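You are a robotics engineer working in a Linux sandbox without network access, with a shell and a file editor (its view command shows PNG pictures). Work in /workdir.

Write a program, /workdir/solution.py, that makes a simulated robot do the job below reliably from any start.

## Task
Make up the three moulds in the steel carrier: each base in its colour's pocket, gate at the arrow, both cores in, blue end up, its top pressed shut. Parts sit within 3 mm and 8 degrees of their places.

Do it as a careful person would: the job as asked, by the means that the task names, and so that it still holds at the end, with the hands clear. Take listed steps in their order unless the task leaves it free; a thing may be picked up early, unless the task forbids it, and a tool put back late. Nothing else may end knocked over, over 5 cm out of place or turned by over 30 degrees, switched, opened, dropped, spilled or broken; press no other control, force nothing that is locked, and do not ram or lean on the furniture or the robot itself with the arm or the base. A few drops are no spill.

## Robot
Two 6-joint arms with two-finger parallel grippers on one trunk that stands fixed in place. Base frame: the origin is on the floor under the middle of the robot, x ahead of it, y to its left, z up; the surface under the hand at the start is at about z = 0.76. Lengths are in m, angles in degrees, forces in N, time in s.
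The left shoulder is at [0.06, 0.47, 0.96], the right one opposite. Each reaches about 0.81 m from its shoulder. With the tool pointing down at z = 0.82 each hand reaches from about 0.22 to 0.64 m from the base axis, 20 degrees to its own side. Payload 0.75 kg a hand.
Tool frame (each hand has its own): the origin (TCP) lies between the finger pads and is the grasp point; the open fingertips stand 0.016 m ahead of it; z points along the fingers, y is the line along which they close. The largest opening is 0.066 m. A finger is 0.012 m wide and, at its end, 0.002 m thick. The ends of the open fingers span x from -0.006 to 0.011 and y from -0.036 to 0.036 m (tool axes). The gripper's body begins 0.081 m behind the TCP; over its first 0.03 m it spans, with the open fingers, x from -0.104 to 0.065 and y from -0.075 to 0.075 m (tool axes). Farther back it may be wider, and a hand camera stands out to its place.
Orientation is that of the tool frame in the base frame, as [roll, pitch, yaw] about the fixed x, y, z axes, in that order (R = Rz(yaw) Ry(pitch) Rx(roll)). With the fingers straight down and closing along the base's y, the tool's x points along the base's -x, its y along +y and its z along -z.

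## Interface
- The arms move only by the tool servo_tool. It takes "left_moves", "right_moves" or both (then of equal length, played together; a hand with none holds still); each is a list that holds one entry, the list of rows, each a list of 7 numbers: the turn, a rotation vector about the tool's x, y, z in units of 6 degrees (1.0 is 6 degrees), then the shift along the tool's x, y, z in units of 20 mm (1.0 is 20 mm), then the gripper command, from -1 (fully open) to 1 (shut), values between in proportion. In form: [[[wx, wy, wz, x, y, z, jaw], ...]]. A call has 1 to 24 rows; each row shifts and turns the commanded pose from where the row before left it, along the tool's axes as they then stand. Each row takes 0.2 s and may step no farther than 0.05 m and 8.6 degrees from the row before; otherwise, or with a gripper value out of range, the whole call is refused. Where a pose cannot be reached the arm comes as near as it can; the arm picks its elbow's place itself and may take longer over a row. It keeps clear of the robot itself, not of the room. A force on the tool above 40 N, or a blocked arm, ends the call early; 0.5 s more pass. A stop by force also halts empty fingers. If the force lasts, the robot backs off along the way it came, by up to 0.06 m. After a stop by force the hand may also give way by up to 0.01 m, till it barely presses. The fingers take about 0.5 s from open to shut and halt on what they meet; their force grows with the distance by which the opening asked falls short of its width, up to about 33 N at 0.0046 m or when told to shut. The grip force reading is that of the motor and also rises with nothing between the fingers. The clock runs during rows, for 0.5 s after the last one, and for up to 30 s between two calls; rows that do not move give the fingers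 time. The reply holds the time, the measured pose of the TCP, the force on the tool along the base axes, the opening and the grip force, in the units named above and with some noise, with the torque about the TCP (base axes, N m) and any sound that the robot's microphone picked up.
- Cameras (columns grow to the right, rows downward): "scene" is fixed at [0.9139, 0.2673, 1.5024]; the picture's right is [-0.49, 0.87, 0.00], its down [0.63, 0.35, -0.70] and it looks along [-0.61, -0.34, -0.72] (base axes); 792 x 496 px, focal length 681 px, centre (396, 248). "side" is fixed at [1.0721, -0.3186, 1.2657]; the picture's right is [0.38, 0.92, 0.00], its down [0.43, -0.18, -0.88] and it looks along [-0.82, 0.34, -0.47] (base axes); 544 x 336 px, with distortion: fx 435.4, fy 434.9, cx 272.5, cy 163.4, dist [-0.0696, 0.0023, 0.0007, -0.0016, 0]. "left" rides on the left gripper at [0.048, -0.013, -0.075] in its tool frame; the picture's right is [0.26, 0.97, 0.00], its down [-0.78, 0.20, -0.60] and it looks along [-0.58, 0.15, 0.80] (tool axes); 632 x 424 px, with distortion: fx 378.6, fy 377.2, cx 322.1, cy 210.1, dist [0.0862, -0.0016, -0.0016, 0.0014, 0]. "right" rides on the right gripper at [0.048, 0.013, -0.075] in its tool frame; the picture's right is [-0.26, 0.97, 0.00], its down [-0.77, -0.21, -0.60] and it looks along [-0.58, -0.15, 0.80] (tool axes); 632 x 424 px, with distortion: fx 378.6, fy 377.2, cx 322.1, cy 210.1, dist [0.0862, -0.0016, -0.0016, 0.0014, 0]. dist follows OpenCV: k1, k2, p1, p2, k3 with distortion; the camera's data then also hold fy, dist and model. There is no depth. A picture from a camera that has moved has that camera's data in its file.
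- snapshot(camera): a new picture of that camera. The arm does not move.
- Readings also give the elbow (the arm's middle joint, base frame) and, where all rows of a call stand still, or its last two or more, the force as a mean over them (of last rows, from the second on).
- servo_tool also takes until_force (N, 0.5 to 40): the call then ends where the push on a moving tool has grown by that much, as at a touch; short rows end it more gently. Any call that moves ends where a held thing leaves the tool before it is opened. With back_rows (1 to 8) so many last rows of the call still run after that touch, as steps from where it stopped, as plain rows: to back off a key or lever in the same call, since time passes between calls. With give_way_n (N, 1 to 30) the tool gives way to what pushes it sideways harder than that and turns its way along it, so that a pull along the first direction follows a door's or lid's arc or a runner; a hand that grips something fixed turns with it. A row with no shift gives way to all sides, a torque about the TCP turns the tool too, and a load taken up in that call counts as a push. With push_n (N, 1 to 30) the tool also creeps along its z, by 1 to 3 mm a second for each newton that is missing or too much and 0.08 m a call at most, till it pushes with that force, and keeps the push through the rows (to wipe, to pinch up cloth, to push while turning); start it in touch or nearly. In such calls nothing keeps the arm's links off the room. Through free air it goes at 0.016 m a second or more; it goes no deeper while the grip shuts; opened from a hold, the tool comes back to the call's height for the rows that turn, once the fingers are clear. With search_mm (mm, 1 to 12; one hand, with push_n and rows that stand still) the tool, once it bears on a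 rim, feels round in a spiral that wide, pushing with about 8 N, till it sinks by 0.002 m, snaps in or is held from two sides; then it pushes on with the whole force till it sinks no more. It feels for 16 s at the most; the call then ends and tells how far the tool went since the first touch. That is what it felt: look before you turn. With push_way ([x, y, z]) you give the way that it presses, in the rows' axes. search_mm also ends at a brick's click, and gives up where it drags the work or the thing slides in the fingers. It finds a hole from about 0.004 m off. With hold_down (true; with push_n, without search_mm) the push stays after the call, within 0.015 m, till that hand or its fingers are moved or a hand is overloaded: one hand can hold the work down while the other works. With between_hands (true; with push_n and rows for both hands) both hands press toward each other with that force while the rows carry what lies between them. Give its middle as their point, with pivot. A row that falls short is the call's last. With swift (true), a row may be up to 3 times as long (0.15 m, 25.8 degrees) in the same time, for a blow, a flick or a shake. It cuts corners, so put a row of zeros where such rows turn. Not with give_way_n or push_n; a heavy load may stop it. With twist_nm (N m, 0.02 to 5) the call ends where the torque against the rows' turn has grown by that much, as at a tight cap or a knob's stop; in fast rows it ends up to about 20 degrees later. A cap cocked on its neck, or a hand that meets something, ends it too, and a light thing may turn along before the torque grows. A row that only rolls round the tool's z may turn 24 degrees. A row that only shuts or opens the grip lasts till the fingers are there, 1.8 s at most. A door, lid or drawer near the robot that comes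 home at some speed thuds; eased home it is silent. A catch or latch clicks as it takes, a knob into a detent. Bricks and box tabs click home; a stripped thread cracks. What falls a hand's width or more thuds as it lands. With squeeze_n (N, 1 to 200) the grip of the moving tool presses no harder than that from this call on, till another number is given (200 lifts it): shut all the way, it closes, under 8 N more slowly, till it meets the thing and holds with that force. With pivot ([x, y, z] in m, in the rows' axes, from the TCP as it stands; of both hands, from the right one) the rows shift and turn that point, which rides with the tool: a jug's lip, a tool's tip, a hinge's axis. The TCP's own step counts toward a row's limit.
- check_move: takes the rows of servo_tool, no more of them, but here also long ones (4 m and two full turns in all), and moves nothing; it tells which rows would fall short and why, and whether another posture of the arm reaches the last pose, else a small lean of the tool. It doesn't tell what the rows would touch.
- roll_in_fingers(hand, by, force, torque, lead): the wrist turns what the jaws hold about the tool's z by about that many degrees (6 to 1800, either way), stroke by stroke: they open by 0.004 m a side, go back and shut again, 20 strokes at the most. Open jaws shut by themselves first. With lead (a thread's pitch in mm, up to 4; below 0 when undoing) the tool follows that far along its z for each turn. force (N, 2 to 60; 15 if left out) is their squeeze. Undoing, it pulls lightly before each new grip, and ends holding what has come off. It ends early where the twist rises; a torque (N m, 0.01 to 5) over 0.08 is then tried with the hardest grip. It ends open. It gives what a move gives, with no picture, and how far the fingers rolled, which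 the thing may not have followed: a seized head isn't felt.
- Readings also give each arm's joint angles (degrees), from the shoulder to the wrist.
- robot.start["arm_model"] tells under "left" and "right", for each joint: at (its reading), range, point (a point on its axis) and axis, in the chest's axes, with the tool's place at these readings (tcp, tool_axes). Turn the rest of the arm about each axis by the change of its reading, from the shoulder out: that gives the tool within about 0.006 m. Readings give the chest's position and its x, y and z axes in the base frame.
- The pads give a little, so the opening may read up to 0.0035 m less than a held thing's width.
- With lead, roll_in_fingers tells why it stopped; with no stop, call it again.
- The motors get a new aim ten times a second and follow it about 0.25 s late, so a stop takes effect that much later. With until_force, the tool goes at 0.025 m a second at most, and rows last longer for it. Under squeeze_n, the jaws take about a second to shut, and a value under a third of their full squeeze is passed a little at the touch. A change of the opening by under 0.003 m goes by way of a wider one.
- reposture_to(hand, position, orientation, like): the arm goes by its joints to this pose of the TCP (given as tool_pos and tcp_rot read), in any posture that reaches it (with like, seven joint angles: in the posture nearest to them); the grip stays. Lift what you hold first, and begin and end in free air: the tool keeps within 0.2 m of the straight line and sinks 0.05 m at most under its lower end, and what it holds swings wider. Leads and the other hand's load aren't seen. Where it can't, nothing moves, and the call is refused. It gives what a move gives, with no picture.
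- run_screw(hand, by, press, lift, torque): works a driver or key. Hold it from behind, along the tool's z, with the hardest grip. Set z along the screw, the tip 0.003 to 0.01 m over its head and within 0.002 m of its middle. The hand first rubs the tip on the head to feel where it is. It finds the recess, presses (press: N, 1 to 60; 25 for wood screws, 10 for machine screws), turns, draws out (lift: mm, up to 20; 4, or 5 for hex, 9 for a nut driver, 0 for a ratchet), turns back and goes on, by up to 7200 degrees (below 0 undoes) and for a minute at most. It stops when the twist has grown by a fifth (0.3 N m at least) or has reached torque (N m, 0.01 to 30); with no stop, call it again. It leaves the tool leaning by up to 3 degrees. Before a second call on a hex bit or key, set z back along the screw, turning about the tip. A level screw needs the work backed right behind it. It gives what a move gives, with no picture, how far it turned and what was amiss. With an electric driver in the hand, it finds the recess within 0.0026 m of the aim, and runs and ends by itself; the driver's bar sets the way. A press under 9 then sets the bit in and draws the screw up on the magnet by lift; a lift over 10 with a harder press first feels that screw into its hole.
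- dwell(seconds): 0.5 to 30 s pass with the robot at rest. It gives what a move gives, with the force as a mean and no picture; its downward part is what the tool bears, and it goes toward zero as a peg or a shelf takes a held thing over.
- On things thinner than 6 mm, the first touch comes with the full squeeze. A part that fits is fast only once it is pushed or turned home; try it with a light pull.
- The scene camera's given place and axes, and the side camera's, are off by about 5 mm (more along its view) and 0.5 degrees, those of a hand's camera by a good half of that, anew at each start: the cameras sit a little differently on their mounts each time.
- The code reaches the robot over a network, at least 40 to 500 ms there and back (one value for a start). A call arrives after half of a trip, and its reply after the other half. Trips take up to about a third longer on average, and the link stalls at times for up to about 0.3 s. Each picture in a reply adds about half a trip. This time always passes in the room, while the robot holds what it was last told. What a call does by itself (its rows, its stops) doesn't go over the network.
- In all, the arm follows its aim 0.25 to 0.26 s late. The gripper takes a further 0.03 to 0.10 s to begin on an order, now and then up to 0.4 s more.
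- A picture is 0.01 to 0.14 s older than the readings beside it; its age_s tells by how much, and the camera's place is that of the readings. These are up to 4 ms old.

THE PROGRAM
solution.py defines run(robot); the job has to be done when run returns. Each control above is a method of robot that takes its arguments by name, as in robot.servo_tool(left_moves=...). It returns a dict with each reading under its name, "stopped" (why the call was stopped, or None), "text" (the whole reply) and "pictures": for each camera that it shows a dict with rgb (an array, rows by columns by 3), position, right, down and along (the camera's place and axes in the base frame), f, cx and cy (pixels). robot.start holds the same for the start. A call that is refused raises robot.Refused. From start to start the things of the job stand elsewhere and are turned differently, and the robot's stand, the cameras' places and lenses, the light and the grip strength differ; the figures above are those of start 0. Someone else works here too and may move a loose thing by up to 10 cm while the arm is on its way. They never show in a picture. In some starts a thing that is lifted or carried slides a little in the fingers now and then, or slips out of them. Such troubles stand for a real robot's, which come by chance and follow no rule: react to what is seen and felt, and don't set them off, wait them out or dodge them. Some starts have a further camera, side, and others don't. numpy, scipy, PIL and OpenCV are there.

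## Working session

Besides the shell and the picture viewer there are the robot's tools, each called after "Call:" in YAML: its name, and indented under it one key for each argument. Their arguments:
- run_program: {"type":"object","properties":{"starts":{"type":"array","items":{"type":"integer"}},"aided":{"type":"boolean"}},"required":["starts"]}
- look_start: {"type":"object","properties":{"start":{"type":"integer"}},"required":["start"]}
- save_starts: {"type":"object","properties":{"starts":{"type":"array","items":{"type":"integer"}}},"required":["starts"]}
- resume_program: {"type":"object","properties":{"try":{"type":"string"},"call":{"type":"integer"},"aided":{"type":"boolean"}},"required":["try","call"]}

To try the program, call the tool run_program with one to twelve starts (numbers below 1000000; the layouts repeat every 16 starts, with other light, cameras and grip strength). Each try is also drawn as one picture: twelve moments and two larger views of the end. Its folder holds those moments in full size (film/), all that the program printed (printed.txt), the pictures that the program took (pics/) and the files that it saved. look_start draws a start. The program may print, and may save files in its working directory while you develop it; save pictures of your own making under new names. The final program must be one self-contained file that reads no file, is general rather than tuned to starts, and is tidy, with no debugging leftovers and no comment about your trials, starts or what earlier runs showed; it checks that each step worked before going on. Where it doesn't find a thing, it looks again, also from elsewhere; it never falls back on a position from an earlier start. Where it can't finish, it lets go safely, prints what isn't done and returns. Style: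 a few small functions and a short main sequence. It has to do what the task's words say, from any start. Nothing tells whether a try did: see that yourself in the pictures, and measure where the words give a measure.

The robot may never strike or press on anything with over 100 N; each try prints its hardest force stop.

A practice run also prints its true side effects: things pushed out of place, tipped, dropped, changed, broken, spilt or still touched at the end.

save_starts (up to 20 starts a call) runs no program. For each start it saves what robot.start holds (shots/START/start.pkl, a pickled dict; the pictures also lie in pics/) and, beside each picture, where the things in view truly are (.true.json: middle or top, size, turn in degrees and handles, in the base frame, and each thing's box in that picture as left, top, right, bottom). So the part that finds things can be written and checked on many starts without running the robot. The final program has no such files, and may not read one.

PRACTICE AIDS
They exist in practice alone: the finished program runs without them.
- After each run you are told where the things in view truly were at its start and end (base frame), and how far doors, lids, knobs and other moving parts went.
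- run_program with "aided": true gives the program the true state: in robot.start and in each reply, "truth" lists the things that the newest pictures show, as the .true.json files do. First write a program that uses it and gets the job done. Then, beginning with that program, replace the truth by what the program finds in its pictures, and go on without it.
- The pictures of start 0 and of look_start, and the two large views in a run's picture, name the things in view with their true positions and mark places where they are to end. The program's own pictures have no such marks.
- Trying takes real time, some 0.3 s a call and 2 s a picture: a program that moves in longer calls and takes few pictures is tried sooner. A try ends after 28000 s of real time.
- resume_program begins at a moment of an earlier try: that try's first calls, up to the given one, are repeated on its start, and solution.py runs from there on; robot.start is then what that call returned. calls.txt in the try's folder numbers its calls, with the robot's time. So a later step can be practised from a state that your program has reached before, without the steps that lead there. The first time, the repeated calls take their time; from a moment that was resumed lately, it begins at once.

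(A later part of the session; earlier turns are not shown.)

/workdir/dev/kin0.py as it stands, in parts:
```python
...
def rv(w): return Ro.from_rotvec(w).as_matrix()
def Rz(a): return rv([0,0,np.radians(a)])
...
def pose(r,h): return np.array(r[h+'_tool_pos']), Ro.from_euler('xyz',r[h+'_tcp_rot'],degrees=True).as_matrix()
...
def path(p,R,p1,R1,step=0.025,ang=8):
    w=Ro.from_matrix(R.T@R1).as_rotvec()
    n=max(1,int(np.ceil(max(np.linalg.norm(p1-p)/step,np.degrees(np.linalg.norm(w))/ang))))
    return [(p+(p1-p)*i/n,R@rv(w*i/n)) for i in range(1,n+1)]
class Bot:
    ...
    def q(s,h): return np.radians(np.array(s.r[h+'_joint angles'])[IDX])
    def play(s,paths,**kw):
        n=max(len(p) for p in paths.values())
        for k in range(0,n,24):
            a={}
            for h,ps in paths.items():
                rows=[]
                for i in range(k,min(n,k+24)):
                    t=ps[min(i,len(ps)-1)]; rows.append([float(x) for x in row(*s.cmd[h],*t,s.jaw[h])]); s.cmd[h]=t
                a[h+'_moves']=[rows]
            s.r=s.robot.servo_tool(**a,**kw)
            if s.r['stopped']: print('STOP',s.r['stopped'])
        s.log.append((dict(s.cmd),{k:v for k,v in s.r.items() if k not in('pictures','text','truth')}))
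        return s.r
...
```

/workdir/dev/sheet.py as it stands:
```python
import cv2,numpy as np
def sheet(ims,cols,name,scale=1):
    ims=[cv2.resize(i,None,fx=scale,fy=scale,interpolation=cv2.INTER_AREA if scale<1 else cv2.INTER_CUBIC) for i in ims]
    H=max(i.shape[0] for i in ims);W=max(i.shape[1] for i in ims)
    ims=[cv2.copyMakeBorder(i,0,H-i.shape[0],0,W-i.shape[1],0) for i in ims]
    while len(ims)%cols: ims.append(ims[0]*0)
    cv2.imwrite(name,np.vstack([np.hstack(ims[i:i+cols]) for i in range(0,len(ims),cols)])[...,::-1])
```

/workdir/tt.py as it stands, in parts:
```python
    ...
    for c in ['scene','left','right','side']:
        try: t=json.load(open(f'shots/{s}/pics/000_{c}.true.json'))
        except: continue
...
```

View /workdir/v/z.png

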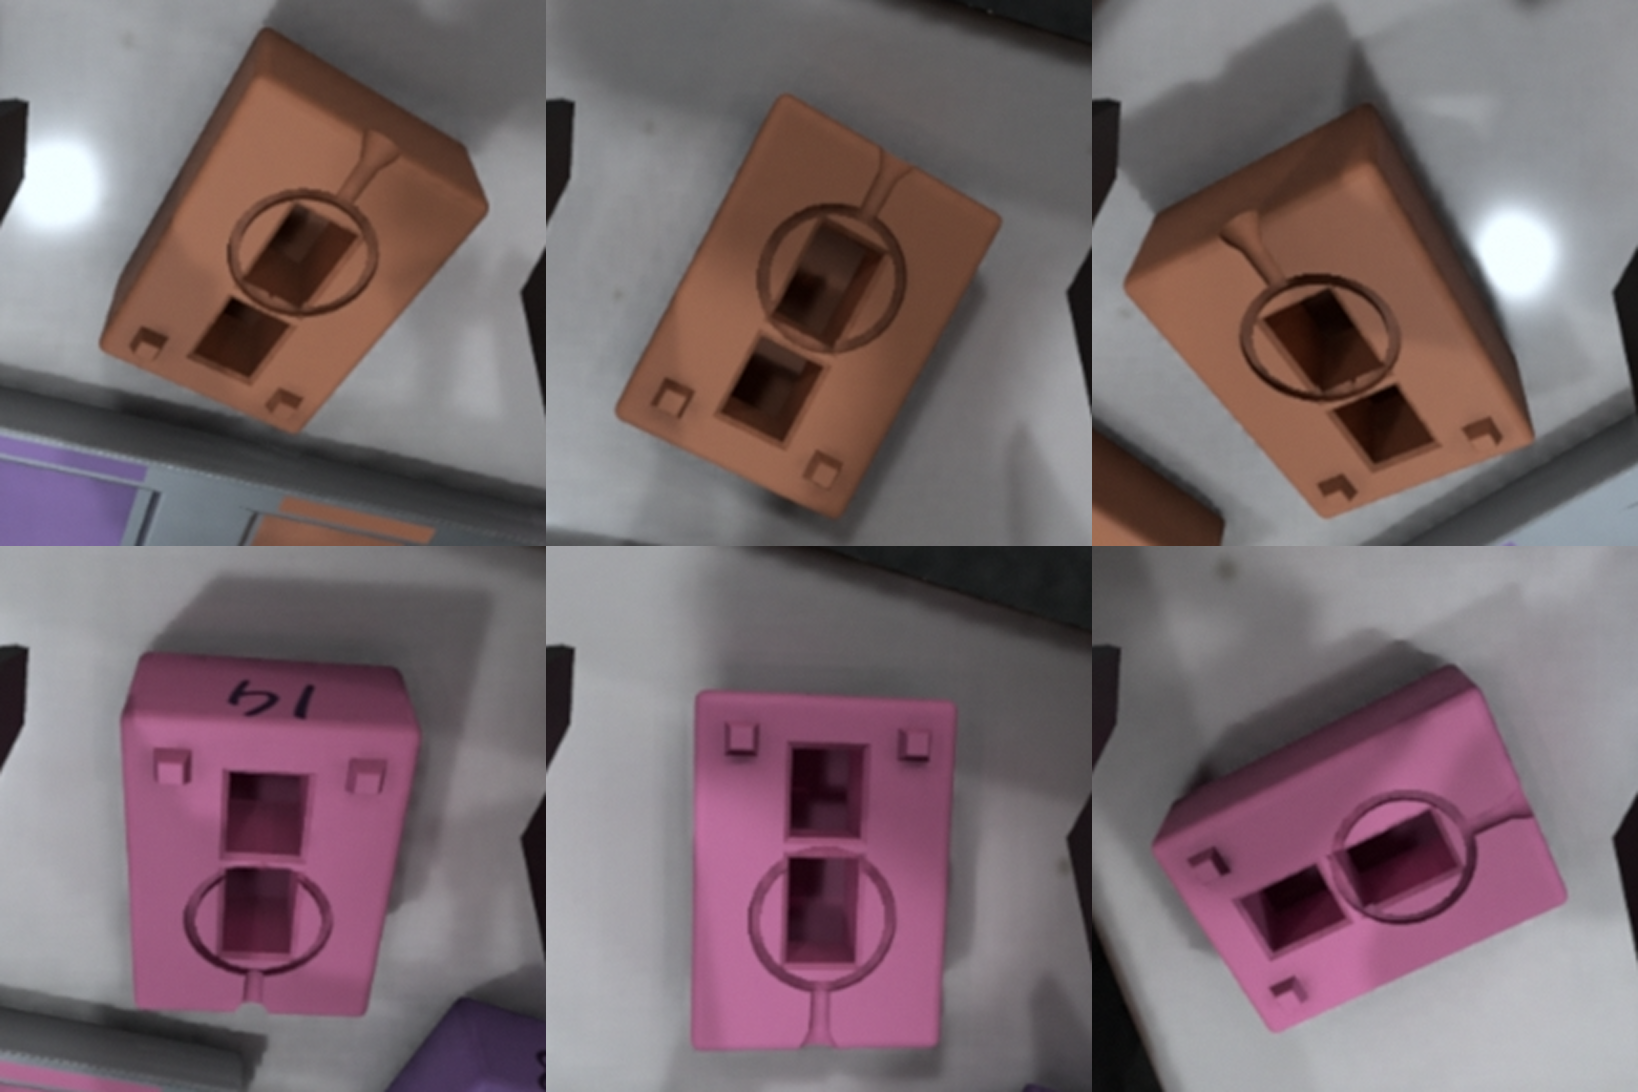

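View /workdir/v/z2.png

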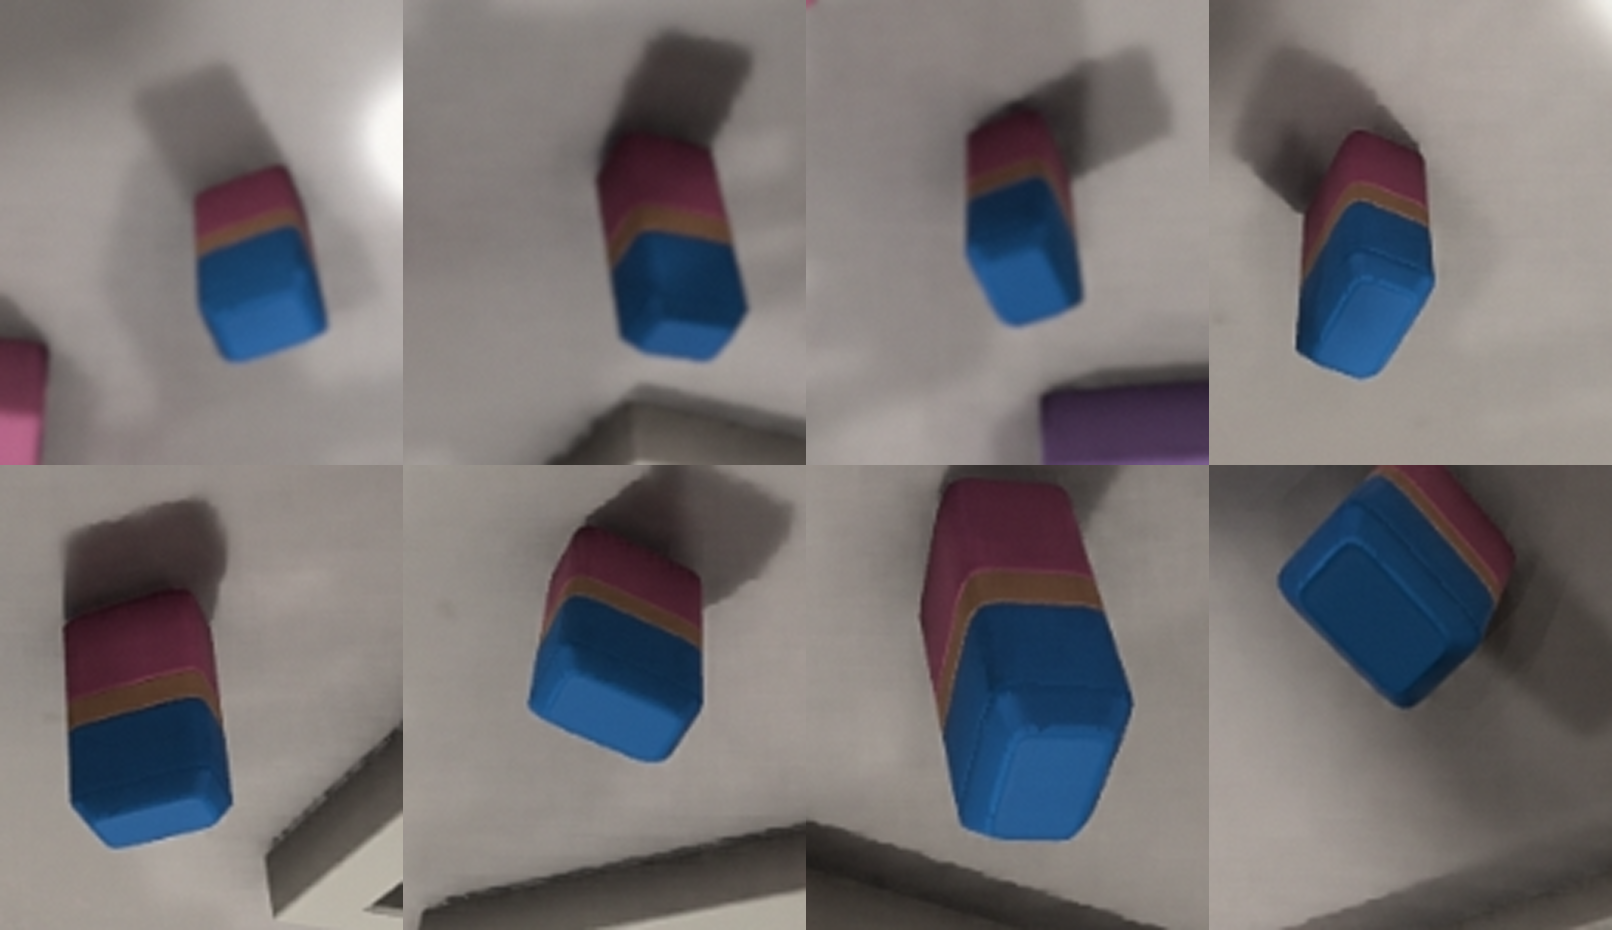

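```bash
cd /workdir; python3 -c "
import sys;sys.path.insert(0,'dev')
from sheet import *
import pickle
d=pickle.load(open('runs/004_start10/data.pkl','rb'))
P=d['pics']
B=[p['rgb'] for p in P if p['tag']=='car']
sheet([B[7]],1,'v/z.png',2.5)
sheet(B,4,'v/z2.png',0.6)
"
```

```text
(no output)
```

View /workdir/v/z.png

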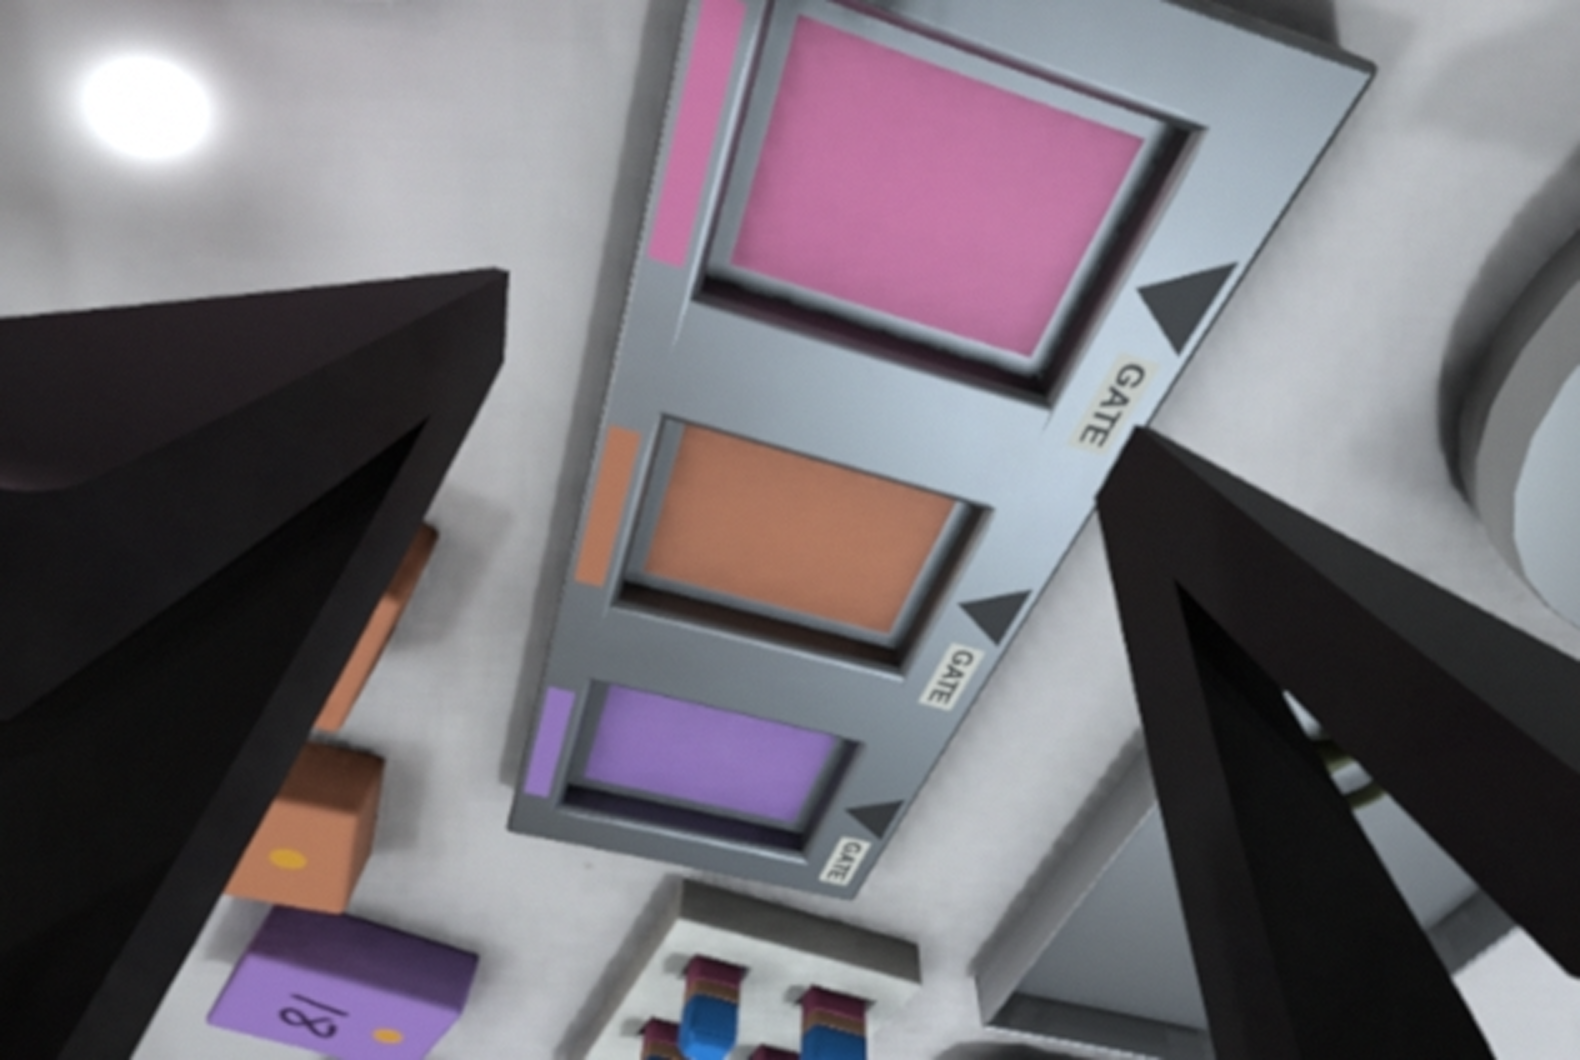

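```bash
cd /workdir; cat > dev/m1.py <<'E'
import sys;sys.path.insert(0,'/workdir/dev')
from kin0 import *
import cv2
from scipy.optimize import least_squares
np.set_printoptions(precision=2,suppress=True,linewidth=200)
d=pickle.load(open('runs/004_start10/data.pkl','rb'))
p=[p for p in d['pics'] if p['tag']=='car'][7]
K=np.array([[p['f'],0,p['cx']],[0,p['fy'],p['cy']],[0,0,1]]);print(K,p['dist'])
names='P sw s0 s1 t0 t1 tw fw f0 f1 fz rw r0 r1 l0 l1 m0 m1'.split()
g0=[72,18,-46,-39,35,47,7,20,-30,28,4,25,-36,32,12,32,38,46]
def pts(g):
    P,sw,s0,s1,t0,t1,tw,fw,f0,f1,fz,rw,r0,r1,l0,l1,m0,m1=g
    return [((-113,49,14),(1377,70)),((113,49,14),(851,899)),((113,-49,14),(507,829)),
 ((-P+sw,s0,14),(648,259)),((-P+sw,s1,14),(683,268)),((-sw,s0,14),(610,425)),((-sw,s1,14),(641,433)),((sw,s0,14),(575,581)),((sw,s1,14),(603,587)),((P-sw,s0,14),(549,686)),((P-sw,s1,14),(575,691)),((P+sw,s0,14),(524,793)),((P+sw,s1,14),(548,798)),
 ((-P,t0,14),(1137,290)),((-P-tw,t1,14),(1239,262)),((-P+tw,t1,14),(1179,356)),((0,t0,14),(958,604)),((-tw,t1,14),(1033,589)),((tw,t1,14),(997,645)),((P,t0,14),(846,811)),((P-tw,t1,14),(905,800)),((P+tw,t1,14),(881,839)),
 ((-P-fw,f0,fz),(799,14)),((-P-fw,f1,fz),(1145,139)),((-P+fw,f1,fz),(1031,359)),((-P+fw,f0,fz),(732,263)),((fw,f0,fz),(644,571)),((fw,f1,fz),(891,635)),((P+fw,f0,fz),(584,777)),((P+fw,f1,fz),(797,824)),
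 ((-P-rw,r1,14),(1209,126)),((-P+rw,r1,14),(1052,410)),((-P+rw,r0,14),(690,301)),((-rw,r0,14),(663,413)),((-rw,r1,14),(996,508)),((rw,r1,14),(903,679)),((rw,r0,14),(609,606)),((P-rw,r1,14),(863,743)),((P+rw,r1,14),(806,863)),
 ((-P+l0,m0,14),(1117,354)),((-P+l0,m1,14),(1160,366)),((-P+l1,m0,14),(1069,446)),((-P+l1,m1,14),(1108,457)),((l0,m0,14),(953,642)),((l1,m0,14),(919,702))]
Rw=np.array([p['right'],p['down'],p['along']]); O=Rz(-90); c=np.array([0.391,0.107,0.76])
R0=Rw@O; t0=Rw@(c-p['position'])*1000
def f(x):
    a=pts(x[6:]); X=np.array([q[0] for q in a],float); U=(np.array([q[1] for q in a])+0.5)/2.5-0.5
    return (cv2.projectPoints(X,x[:3],x[3:6],K,p['dist'])[0][:,0]-U).ravel()
x0=np.r_[Ro.from_matrix(R0).as_rotvec(),t0,g0]
s=least_squares(f,x0); print(np.std(s.fun),dict(zip(names,np.round(s.x[6:],2))))
R1=rv(s.x[:3]); print(np.degrees(Ro.from_matrix(O@R1.T@Rw).as_rotvec()), O@(-R1.T@s.x[3:6])+c*1000-p['position']*1000)
E
python3 dev/m1.py
```

```text
[[378.6   0.  322.1]
 [  0.  377.2 210.1]
 [  0.    0.    1. ]] [ 0.09 -0.   -0.    0.    0.  ]
0.4844531376940089 {'P': np.float64(74.66), 'sw': np.float64(20.39), 's0': np.float64(-46.3), 's1': np.float64(-40.33), 't0': np.float64(33.78), 't1': np.float64(46.84), 'tw': np.float64(8.8), 'fw': np.float64(20.08), 'f0': np.float64(-32.6), 'f1': np.float64(25.9), 'fz': np.float64(6.12), 'rw': np.float64(25.52), 'r0': np.float64(-37.68), 'r1': np.float64(30.69), 'l0': np.float64(11.62), 'l1': np.float64(31.3), 'm0': np.float64(37.04), 'm1': np.float64(45.2)}
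[-0.57  0.92  2.34] [-2.08  3.71 -1.04]
```

```bash
cd /workdir; cat > dev/hue.py <<'E'
import sys;sys.path.insert(0,'/workdir/dev')
import pickle,numpy as np,cv2
from sheet import sheet
def wb(rgb):
    x=rgb[::3,::3].reshape(-1,3).astype(np.float32); v=x.mean(1); 
    ok=(x.max(1)<250)&(v>0.55*np.percentile(v,90))&(np.ptp(x,axis=1)<0.25*v)
    return np.median(x[ok]/v[ok,None],0),np.median(v[ok])
H=np.zeros((3,100,360),np.float32)
for s in range(16):
    d=pickle.load(open(f'shots/{s}/start.pkl','rb'))
    out=[]
    for c,p in d['pictures'].items():
        g,v=wb(p['rgb']); out.append(f'{c} {np.round(g,2)} {v:.0f} f{p["f"]:.0f} {p["rgb"].shape[:2]}')
        x=cv2.GaussianBlur(p['rgb'].astype(np.float32)/g,(0,0),0.7)
        a=x[...,0]-(x[...,1]+x[...,2])/2;b=0.866*(x[...,1]-x[...,2])
        hue=np.degrees(np.arctan2(b,a))%360; ch=np.hypot(a,b); sat=ch/(x.max(2)+0.05*v)
        t=[t for t in __import__('json').load(open(f'shots/{s}/pics/000_{c}.true.json'))['things'] if 'mould' in t['name'] or 'core' in t['name']]
        m=np.zeros(hue.shape,bool)
        for q in t:
            l,u,r,bb=q['box']; m[max(u,0):max(bb,0),max(l,0):max(r,0)]=1
        H[0]+=np.histogram2d(sat[m],hue[m],[100,360],[[0,1],[0,360]])[0]
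        if c in('left','right'): H[1]+=np.histogram2d(sat.ravel(),hue.ravel(),[100,360],[[0,1],[0,360]])[0]
        H[2]+=np.histogram2d(ch[m]/v,hue[m],[100,360],[[0,1],[0,360]])[0]
    print(s,' | '.join(out))
ims=[]
for h in H:
    im=cv2.applyColorMap(np.uint8(np.clip(np.log1p(h)/8,0,1)*255),cv2.COLORMAP_JET)[...,::-1]; im=cv2.resize(im,None,fx=3,fy=3,interpolation=0)
    for k in range(0,360,30): cv2.line(im,(3*k,0),(3*k,300),(255,255,255)); cv2.putText(im,str(k),(3*k+2,295),0,0.4,(255,255,255))
    for k in range(0,100,20): cv2.line(im,(0,3*k),(1080,3*k),(255,255,255))
    ims.append(im)
sheet(ims,1,'v/z.png')
E
python3 dev/hue.py
```

```text
Traceback (most recent call last):
  File "/workdir/dev/hue.py", line 20, in <module>
    l,u,r,bb=q['box']; m[max(u,0):max(bb,0),max(l,0):max(r,0)]=1
             ~^^^^^^^
KeyError: 'box'
```

View /workdir/v/z.png

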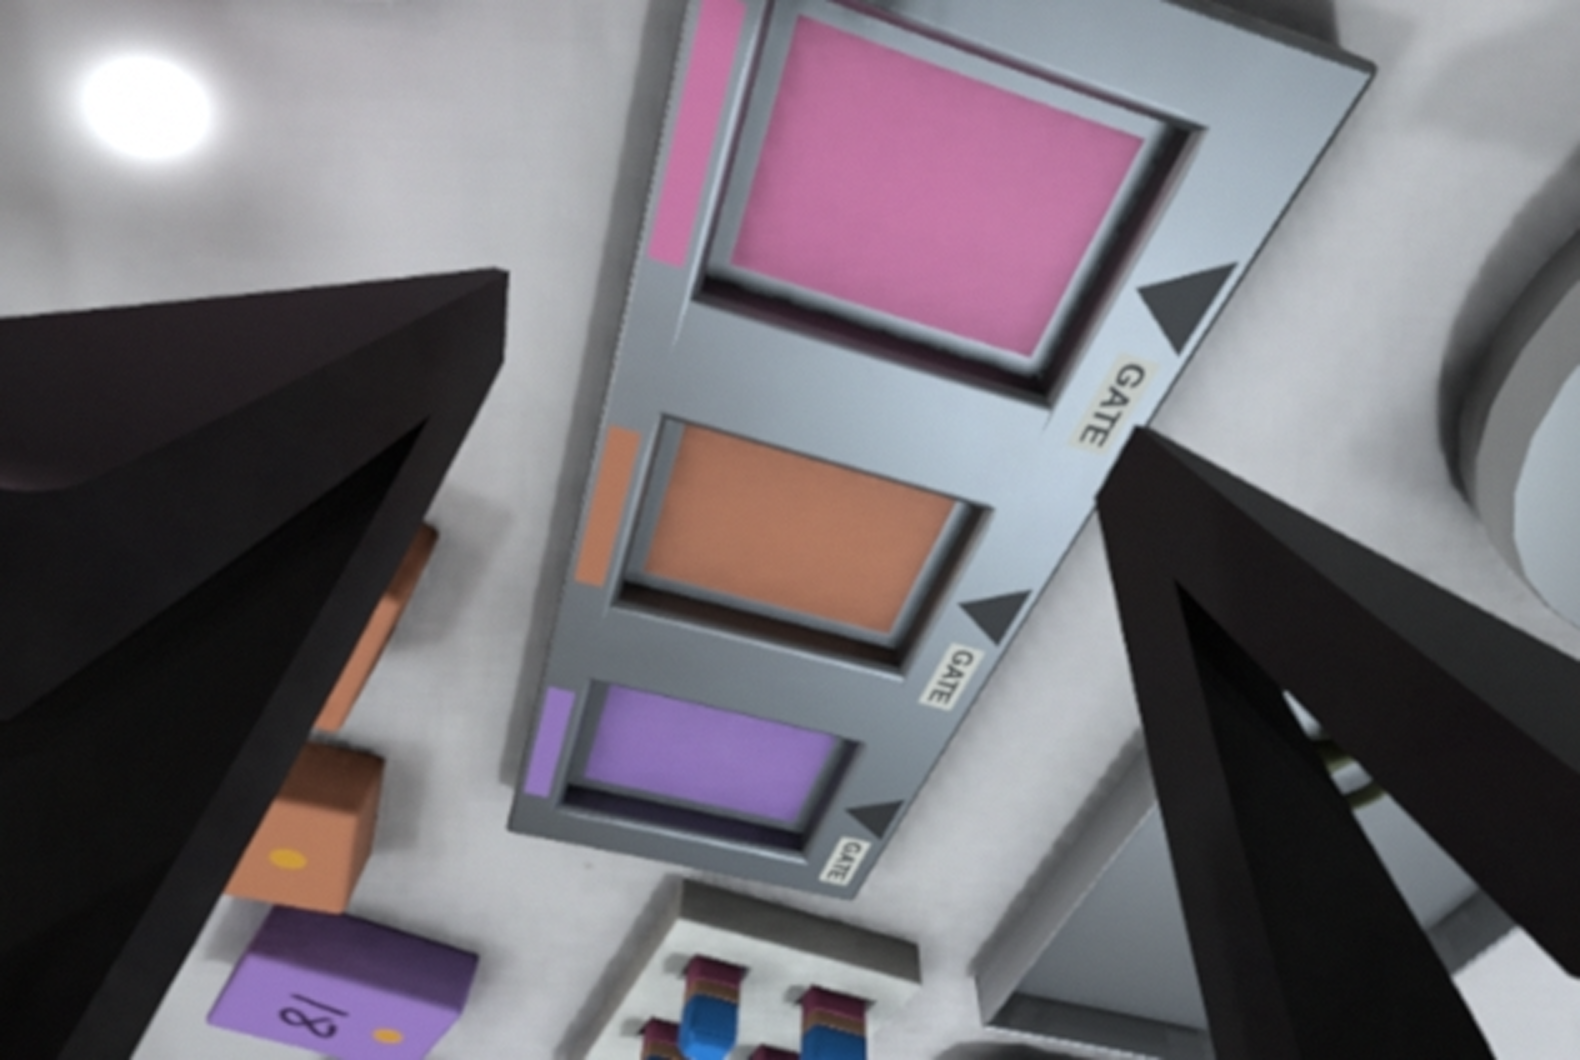

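```bash
cd /workdir; sed -i "s/if 'mould' in t\['name'\] or 'core' in t\['name'\]/if 'box' in t and ('mould' in t['name'] or 'core' in t['name'])/" dev/hue.py; python3 dev/hue.py
```

```text
0 scene [1.03 1.   0.97] 156 f681 (496, 792) | right [1.01 1.   1.  ] 155 f379 (424, 632) | left [1.03 1.   0.97] 154 f379 (424, 632) | side [1.03 1.   0.97] 168 f435 (336, 544)
1 scene [1.02 1.   0.98] 167 f565 (496, 792) | right [1.03 1.   0.97] 149 f379 (424, 632) | left [1.03 1.   0.97] 161 f379 (424, 632) | side [1.   1.01 0.99] 129 f435 (336, 544)
2 scene [1.03 1.   0.97] 168 f681 (496, 792) | right [1.02 1.01 0.96] 158 f379 (424, 632) | left [1.01 1.01 0.98] 156 f379 (424, 632) | side [1.03 1.03 0.95] 139 f435 (336, 544)
3 scene [1.   1.01 0.98] 147 f681 (496, 792) | right [1.04 1.   0.96] 162 f379 (424, 632) | left [1.01 1.01 0.98] 151 f379 (424, 632) | side [1.04 1.   0.95] 130 f413 (336, 544)
4 scene [1.08 0.98 0.93] 163 f681 (496, 792) | right [1.05 1.   0.95] 137 f379 (424, 632) | left [1. 1. 1.] 166 f379 (424, 632) | side [1.03 0.99 0.98] 152 f388 (336, 544)
5 scene [1.06 0.99 0.95] 150 f640 (496, 792) | right [1.05 1.   0.95] 161 f379 (424, 632) | left [1.05 1.   0.95] 157 f379 (424, 632) | side [1.04 1.   0.97] 162 f435 (336, 544)
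6 scene [1.05 1.   0.94] 154 f681 (496, 792) | right [1.03 1.   0.98] 150 f379 (424, 632) | left [1.02 1.   0.98] 172 f379 (424, 632) | side [1.05 0.99 0.96] 185 f402 (336, 544)
7 scene [1.03 1.01 0.95] 176 f619 (496, 792) | right [1.03 1.   0.97] 159 f379 (424, 632) | left [1.04 1.   0.97] 128 f379 (424, 632) | side [1.04 1.02 0.95] 150 f403 (336, 544)
8 scene [1.06 1.   0.93] 184 f591 (496, 792) | right [1.08 0.99 0.93] 154 f379 (424, 632) | left [1.06 1.   0.94] 156 f379 (424, 632) | side [1.02 1.   0.97] 171 f400 (336, 544)
9 scene [1.08 0.99 0.93] 159 f557 (496, 792) | right [1.02 1.   0.98] 165 f379 (424, 632) | left [1.03 1.   0.97] 167 f379 (424, 632) | side [1.05 1.   0.95] 161 f372 (336, 544)
10 scene [1.03 1.   0.97] 168 f681 (496, 792) | right [1.04 1.   0.96] 156 f379 (424, 632) | left [0.98 1.   1.02] 156 f379 (424, 632) | side [1.02 1.   0.98] 161 f435 (336, 544)
11 scene [0.99 1.02 0.99] 175 f677 (496, 792) | right [1.   1.01 0.99] 202 f379 (424, 632) | left [1.03 1.01 0.96] 161 f379 (424, 632) | side [1.04 0.99 0.97] 185 f435 (336, 544)
12 scene [1.02 1.01 0.97] 169 f681 (496, 792) | right [0.99 1.01 0.99] 159 f379 (424, 632) | left [1.04 1.   0.96] 151 f379 (424, 632) | side [1.01 1.01 0.99] 170 f421 (336, 544)
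13 scene [1.   1.   0.99] 201 f625 (496, 792) | right [1. 1. 1.] 183 f379 (424, 632) | left [1.01 1.   0.99] 135 f379 (424, 632) | side [1.03 1.   0.96] 187 f396 (336, 544)
14 scene [1.05 1.   0.95] 169 f613 (496, 792) | right [1.02 1.   0.98] 152 f379 (424, 632) | left [1.05 1.   0.95] 160 f379 (424, 632) | side [0.99 1.01 1.  ] 169 f386 (336, 544)
15 scene [1.03 0.99 0.98] 163 f541 (496, 792) | right [0.99 0.99 1.02] 158 f379 (424, 632) | left [1.02 0.99 1.  ] 145 f379 (424, 632) | side [1.01 0.98 1.01] 168 f384 (336, 544)
```

View /workdir/v/z.png

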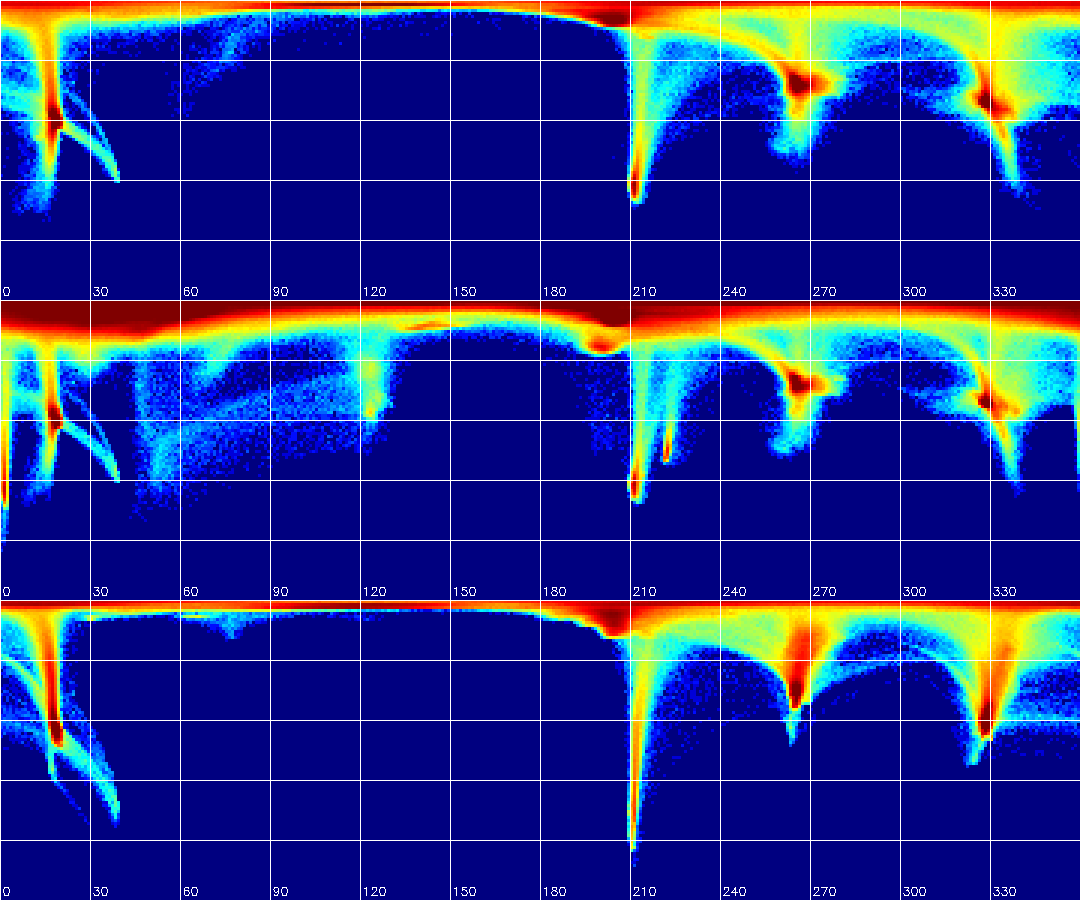

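```bash
cd /workdir; python3 -c "
import sys;sys.path.insert(0,'dev')
from sheet import *
import pickle
d=pickle.load(open('runs/004_start10/data.pkl','rb'))
P=[p for p in d['pics'] if p['tag']=='jaw']
print([(p['read']['left_gripper_width'],p['read']['left_finger_force']) for p in P])
sheet([np.uint8(255*(p['rgb']/255)**0.5) for p in [P[5],P[1],P[3],P[4]]],2,'v/z.png',1.3)
"
```

```text
[(0.05, 0.1), (0.033, 0.0), (0.0201, 0.1), (0.0131, 0.0), (0.0002, 26.0), (0.0661, 0.2)]
```

View /workdir/v/z.png

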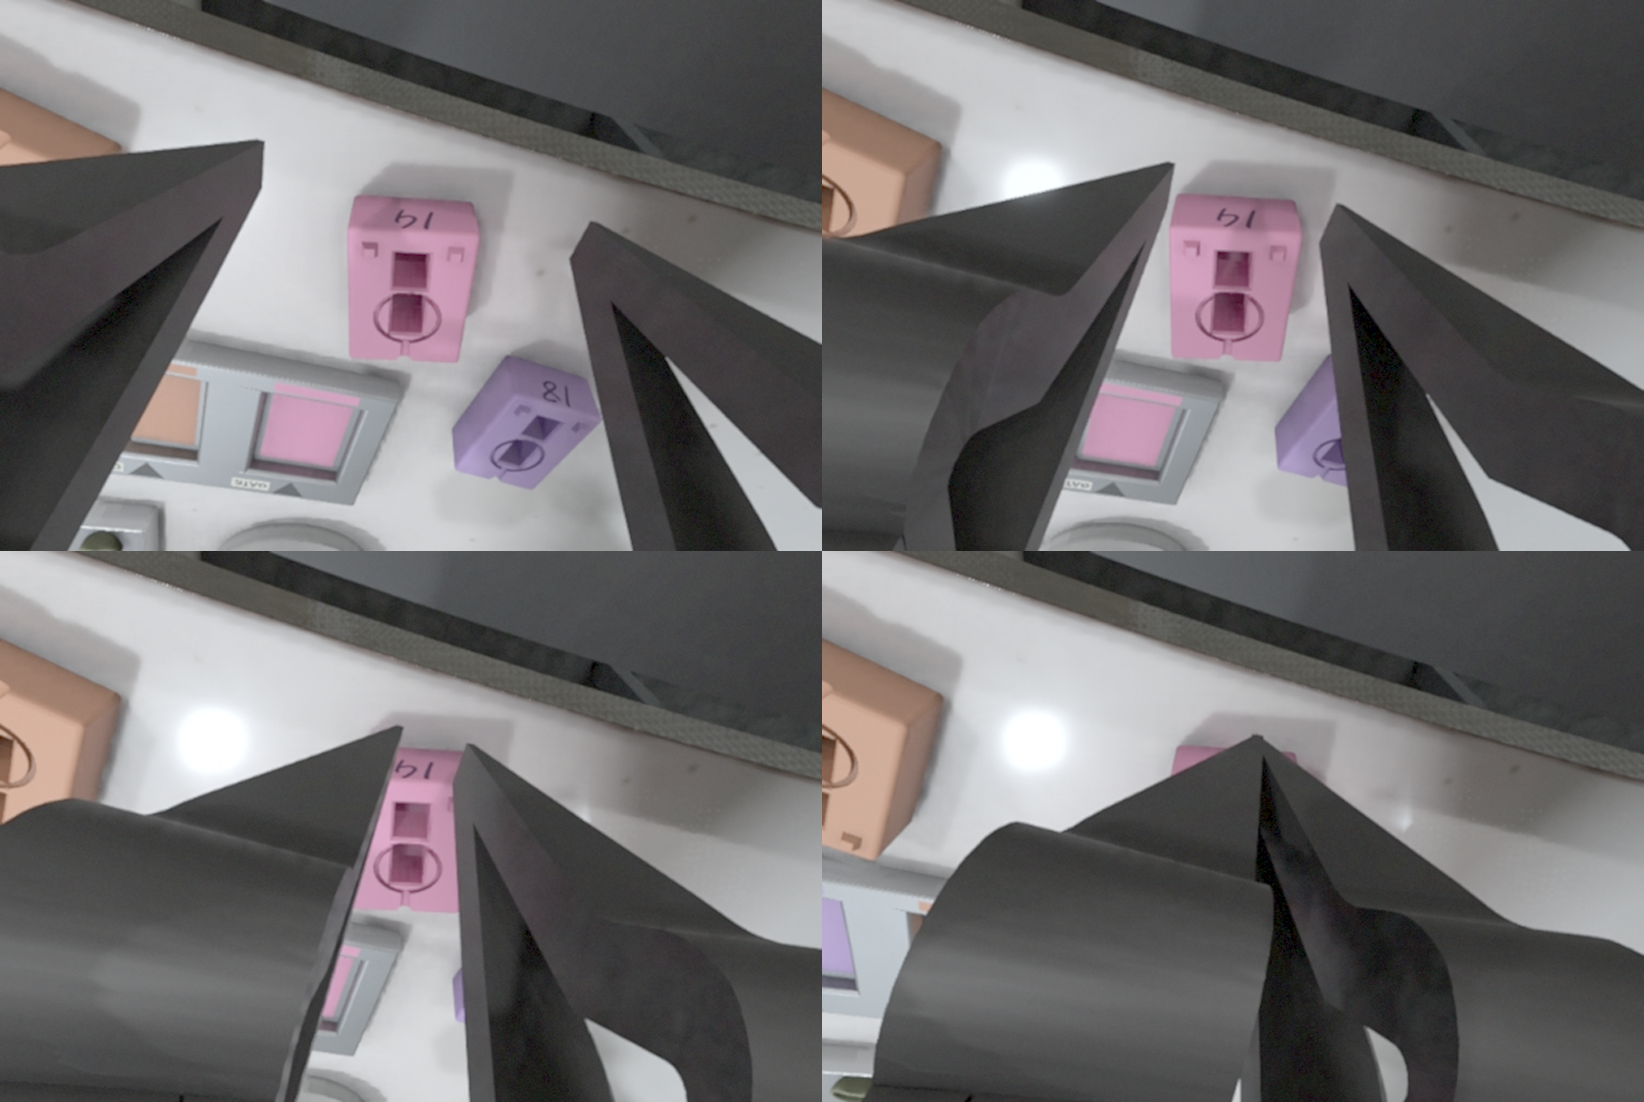

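```bash
cd /workdir; cat > dev/m2.py <<'E'
import sys;sys.path.insert(0,'/workdir/dev')
from kin0 import *
import cv2
from scipy.optimize import least_squares
np.set_printoptions(precision=3,suppress=True,linewidth=200)
d=pickle.load(open('runs/004_start10/data.pkl','rb'))
for s in range(3):
  st=pickle.load(open(f'shots/{s}/start.pkl','rb'))
  for h in ['left','right']:
    p=st['pictures'][h]; t,R=pose(st,h); print(h,R.T@(p['position']-t)*1000,(R.T@np.array([p['right'],p['down'],p['along']]).T).T.ravel())
p=[p for p in d['pics'] if p['tag']=='jaw'][5]
K=np.array([[p['f'],0,p['cx']],[0,p['fy'],p['cy']],[0,0,1]])
t,R=pose(p['read'],'left'); C=R.T@(p['position']-t)*1000; Rc=R.T@np.array([p['right'],p['down'],p['along']]).T
def und(u): return cv2.undistortPoints(((np.array([u],float)+.5)/1.3-.5)[None],K,p['dist'])[0,0]
pts=[(66.1,-1,'A',(263,141)),(66.1,-1,'Ap',(256,140)),(66.1,-1,'B',(262,188)),(66.1,1,'A',(590,222)),(66.1,1,'Ap',(599,224)),(66.1,1,'B',(571,259)),(33,-1,'A',(351,163)),(33,-1,'B',(345,202)),(33,1,'A',(515,204)),(33,1,'B',(498,242)),(13.1,-1,'A',(403,176)),(13.1,1,'A',(467,192)),(13.1,1,'B',(454,230)),(0.2,1,'A',(435,185)),
 (13.1,-1,'K0',(350,315)),(0.2,-1,'K0',(450,333)),(13.1,-1,'K1',(75,248)),(0.2,-1,'K1',(195,271)),(33,-1,'K0',(218,292)),(0.2,1,'K0',(555,357))]
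lines=[(66.1,-1,'Ap','R',(0,166)),(66.1,-1,'B','L',(68,550)),(66.1,1,'Ap','R',(821,336)),(66.1,1,'B','L',(632,550)),(33,-1,'Ap','R',(40,237)),(33,-1,'B','L',(217,550)),(33,1,'Ap','R',(821,389)),(33,1,'B','L',(532,550)),(13.1,-1,'Ap','R',(153,262)),(13.1,1,'Ap','R',(752,383)),(13.1,1,'B','L',(468,550)),(0.2,-1,'Ap','R',(240,280)),(0.2,1,'Ap','R',(685,368)),(13.1,-1,'A','U',(350,315)),(33,-1,'A','U',(243,295))]
def G(x): return dict(A=[x[0],0,x[1]],Ap=[x[0],x[2],x[1]],B=[x[3],0,x[4]],R=[x[5],x[6],-40],L=[x[7],x[8],-40],U=[x[9],x[10],-40],K0=x[11:14],K1=[x[11],x[14],x[13]])
def f(x):
    g=G(x[6:]); Q=Rc@rv(x[:3]); c=C+x[3:6]
    def pr(w,s,n):
        X=np.array(g[n],float); X[1]=s*(X[1]+w/2); X=Q.T@(X-c); return X[:2]/X[2]
    r=[(pr(w,s,n)-und(u))*378 for w,s,n,u in pts]
    for w,s,a,b,u in lines:
        a=pr(w,s,a);b=pr(w,s,b);t=(b-a)/np.linalg.norm(b-a);e=und(u)-a; r.append([(t[0]*e[1]-t[1]*e[0])*378])
    return np.r_[np.concatenate(r),x[:3]/0.005,x[3:6]/3,(x[7]-16)/0.1,(x[6]-x[9]-12)/2,(x[6]+x[9])/0.3]
s=least_squares(f,np.r_[np.zeros(6),6,16,2,-6,16,15,15,-15,0,15,0,22,0,-45,15]); print(s.fun.std(),s.x[:6],G(np.round(s.x[6:],2)))
E
python3 dev/m2.py
```

```text
left [ 48.622 -12.718 -74.7  ] [ 0.256  0.967  0.    -0.776  0.205 -0.597 -0.577  0.152  0.802]
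right [ 48.695  13.067 -74.155] [-0.257  0.966 -0.001 -0.775 -0.206 -0.597 -0.577 -0.153  0.802]
left [ 48.298 -12.863 -74.656] [ 0.256  0.967 -0.001 -0.775  0.205 -0.598 -0.577  0.154  0.802]
right [ 47.929  12.953 -74.232] [-0.257  0.967  0.001 -0.775 -0.205 -0.598 -0.578 -0.154  0.801]
left [ 48.937 -12.903 -74.769] [ 0.257  0.966  0.002 -0.775  0.207 -0.597 -0.577  0.152  0.802]
right [ 48.824  12.867 -74.068] [-0.256  0.967  0.001 -0.775 -0.205 -0.598 -0.578 -0.154  0.801]
2.465675560368674 [ 0.005 -0.027 -0.001 -2.259  0.566  1.653] {'A': [np.float64(4.74), 0, np.float64(16.0)], 'Ap': [np.float64(4.74), np.float64(1.53), np.float64(16.0)], 'B': [np.float64(-4.73), 0, np.float64(16.33)], 'R': [np.float64(17.56), np.float64(22.03), -40], 'L': [np.float64(-23.4), np.float64(4.62), -40], 'U': [np.float64(14.98), np.float64(5.13), -40], 'K0': array([ 22.81,   4.31, -45.95]), 'K1': [np.float64(22.81), np.float64(22.7), np.float64(-45.95)]}
```

```bash
cd /workdir; cat >> dev/m2.py <<'E'
r=s.fun
for i,q in enumerate(pts): print(q,r[2*i:2*i+2])
for i,q in enumerate(lines): print(q,r[2*len(pts)+i])
from sheet import sheet
P=[p for p in d['pics'] if p['tag']=='jaw']
sheet([np.uint8(255*(P[i]['rgb'][90:230,x:x+130]/255)**0.5) for i,x in [(5,130),(5,400),(0,160),(0,370),(1,190),(1,340),(3,270),(4,270)]],4,'v/z.png',3)
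E
python3 dev/m2.py | tail -36
```

```text
2.465675560368674 [ 0.005 -0.027 -0.001 -2.259  0.566  1.653] {'A': [np.float64(4.74), 0, np.float64(16.0)], 'Ap': [np.float64(4.74), np.float64(1.53), np.float64(16.0)], 'B': [np.float64(-4.73), 0, np.float64(16.33)], 'R': [np.float64(17.56), np.float64(22.03), -40], 'L': [np.float64(-23.4), np.float64(4.62), -40], 'U': [np.float64(14.98), np.float64(5.13), -40], 'K0': array([ 22.81,   4.31, -45.95]), 'K1': [np.float64(22.81), np.float64(22.7), np.float64(-45.95)]}
(66.1, -1, 'A', (263, 141)) [0.858 1.312]
(66.1, -1, 'Ap', (256, 140)) [-0.211  0.492]
(66.1, -1, 'B', (262, 188)) [ 0.097 -0.898]
(66.1, 1, 'A', (590, 222)) [ 1.56  -0.948]
(66.1, 1, 'Ap', (599, 224)) [ 0.133 -1.265]
(66.1, 1, 'B', (571, 259)) [ 0.47 -1.61]
(33, -1, 'A', (351, 163)) [0.966 1.138]
(33, -1, 'B', (345, 202)) [-0.001  3.061]
(33, 1, 'A', (515, 204)) [-0.319 -0.741]
(33, 1, 'B', (498, 242)) [ 0.253 -1.01 ]
(13.1, -1, 'A', (403, 176)) [-0.209  0.531]
(13.1, 1, 'A', (467, 192)) [ 0.003 -0.041]
(13.1, 1, 'B', (454, 230)) [-0.499  0.474]
(0.2, 1, 'A', (435, 185)) [ 0.475 -0.349]
(13.1, -1, 'K0', (350, 315)) [ 7.771 -1.824]
(0.2, -1, 'K0', (450, 333)) [-2.861 -2.492]
(13.1, -1, 'K1', (75, 248)) [3.483 7.624]
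(0.2, -1, 'K1', (195, 271)) [-6.417  5.81 ]
(33, -1, 'K0', (218, 292)) [-0.764 -5.636]
(0.2, 1, 'K0', (555, 357)) [ 3.095 -3.422]
(66.1, -1, 'Ap', 'R', (0, 166)) -1.1090243990733735
(66.1, -1, 'B', 'L', (68, 550)) -3.1678323004003976
(66.1, 1, 'Ap', 'R', (821, 336)) -2.2981091132107463
(66.1, 1, 'B', 'L', (632, 550)) 1.1082330257149386
(33, -1, 'Ap', 'R', (40, 237)) -2.2720238262111736
(33, -1, 'B', 'L', (217, 550)) -0.8665603564450366
(33, 1, 'Ap', 'R', (821, 389)) 1.030913720252823
(33, 1, 'B', 'L', (532, 550)) -2.1841512558276555
(13.1, -1, 'Ap', 'R', (153, 262)) 2.781970784808142
(13.1, 1, 'Ap', 'R', (752, 383)) -0.7625439523293034
(13.1, 1, 'B', 'L', (468, 550)) -4.053710353424855
(0.2, -1, 'Ap', 'R', (240, 280)) -1.0640606777459283
(0.2, 1, 'Ap', 'R', (685, 368)) -0.26390164291254525
(13.1, -1, 'A', 'U', (350, 315)) 6.278020603378565e-10
(33, -1, 'A', 'U', (243, 295)) 4.2438552672052765e-10
```

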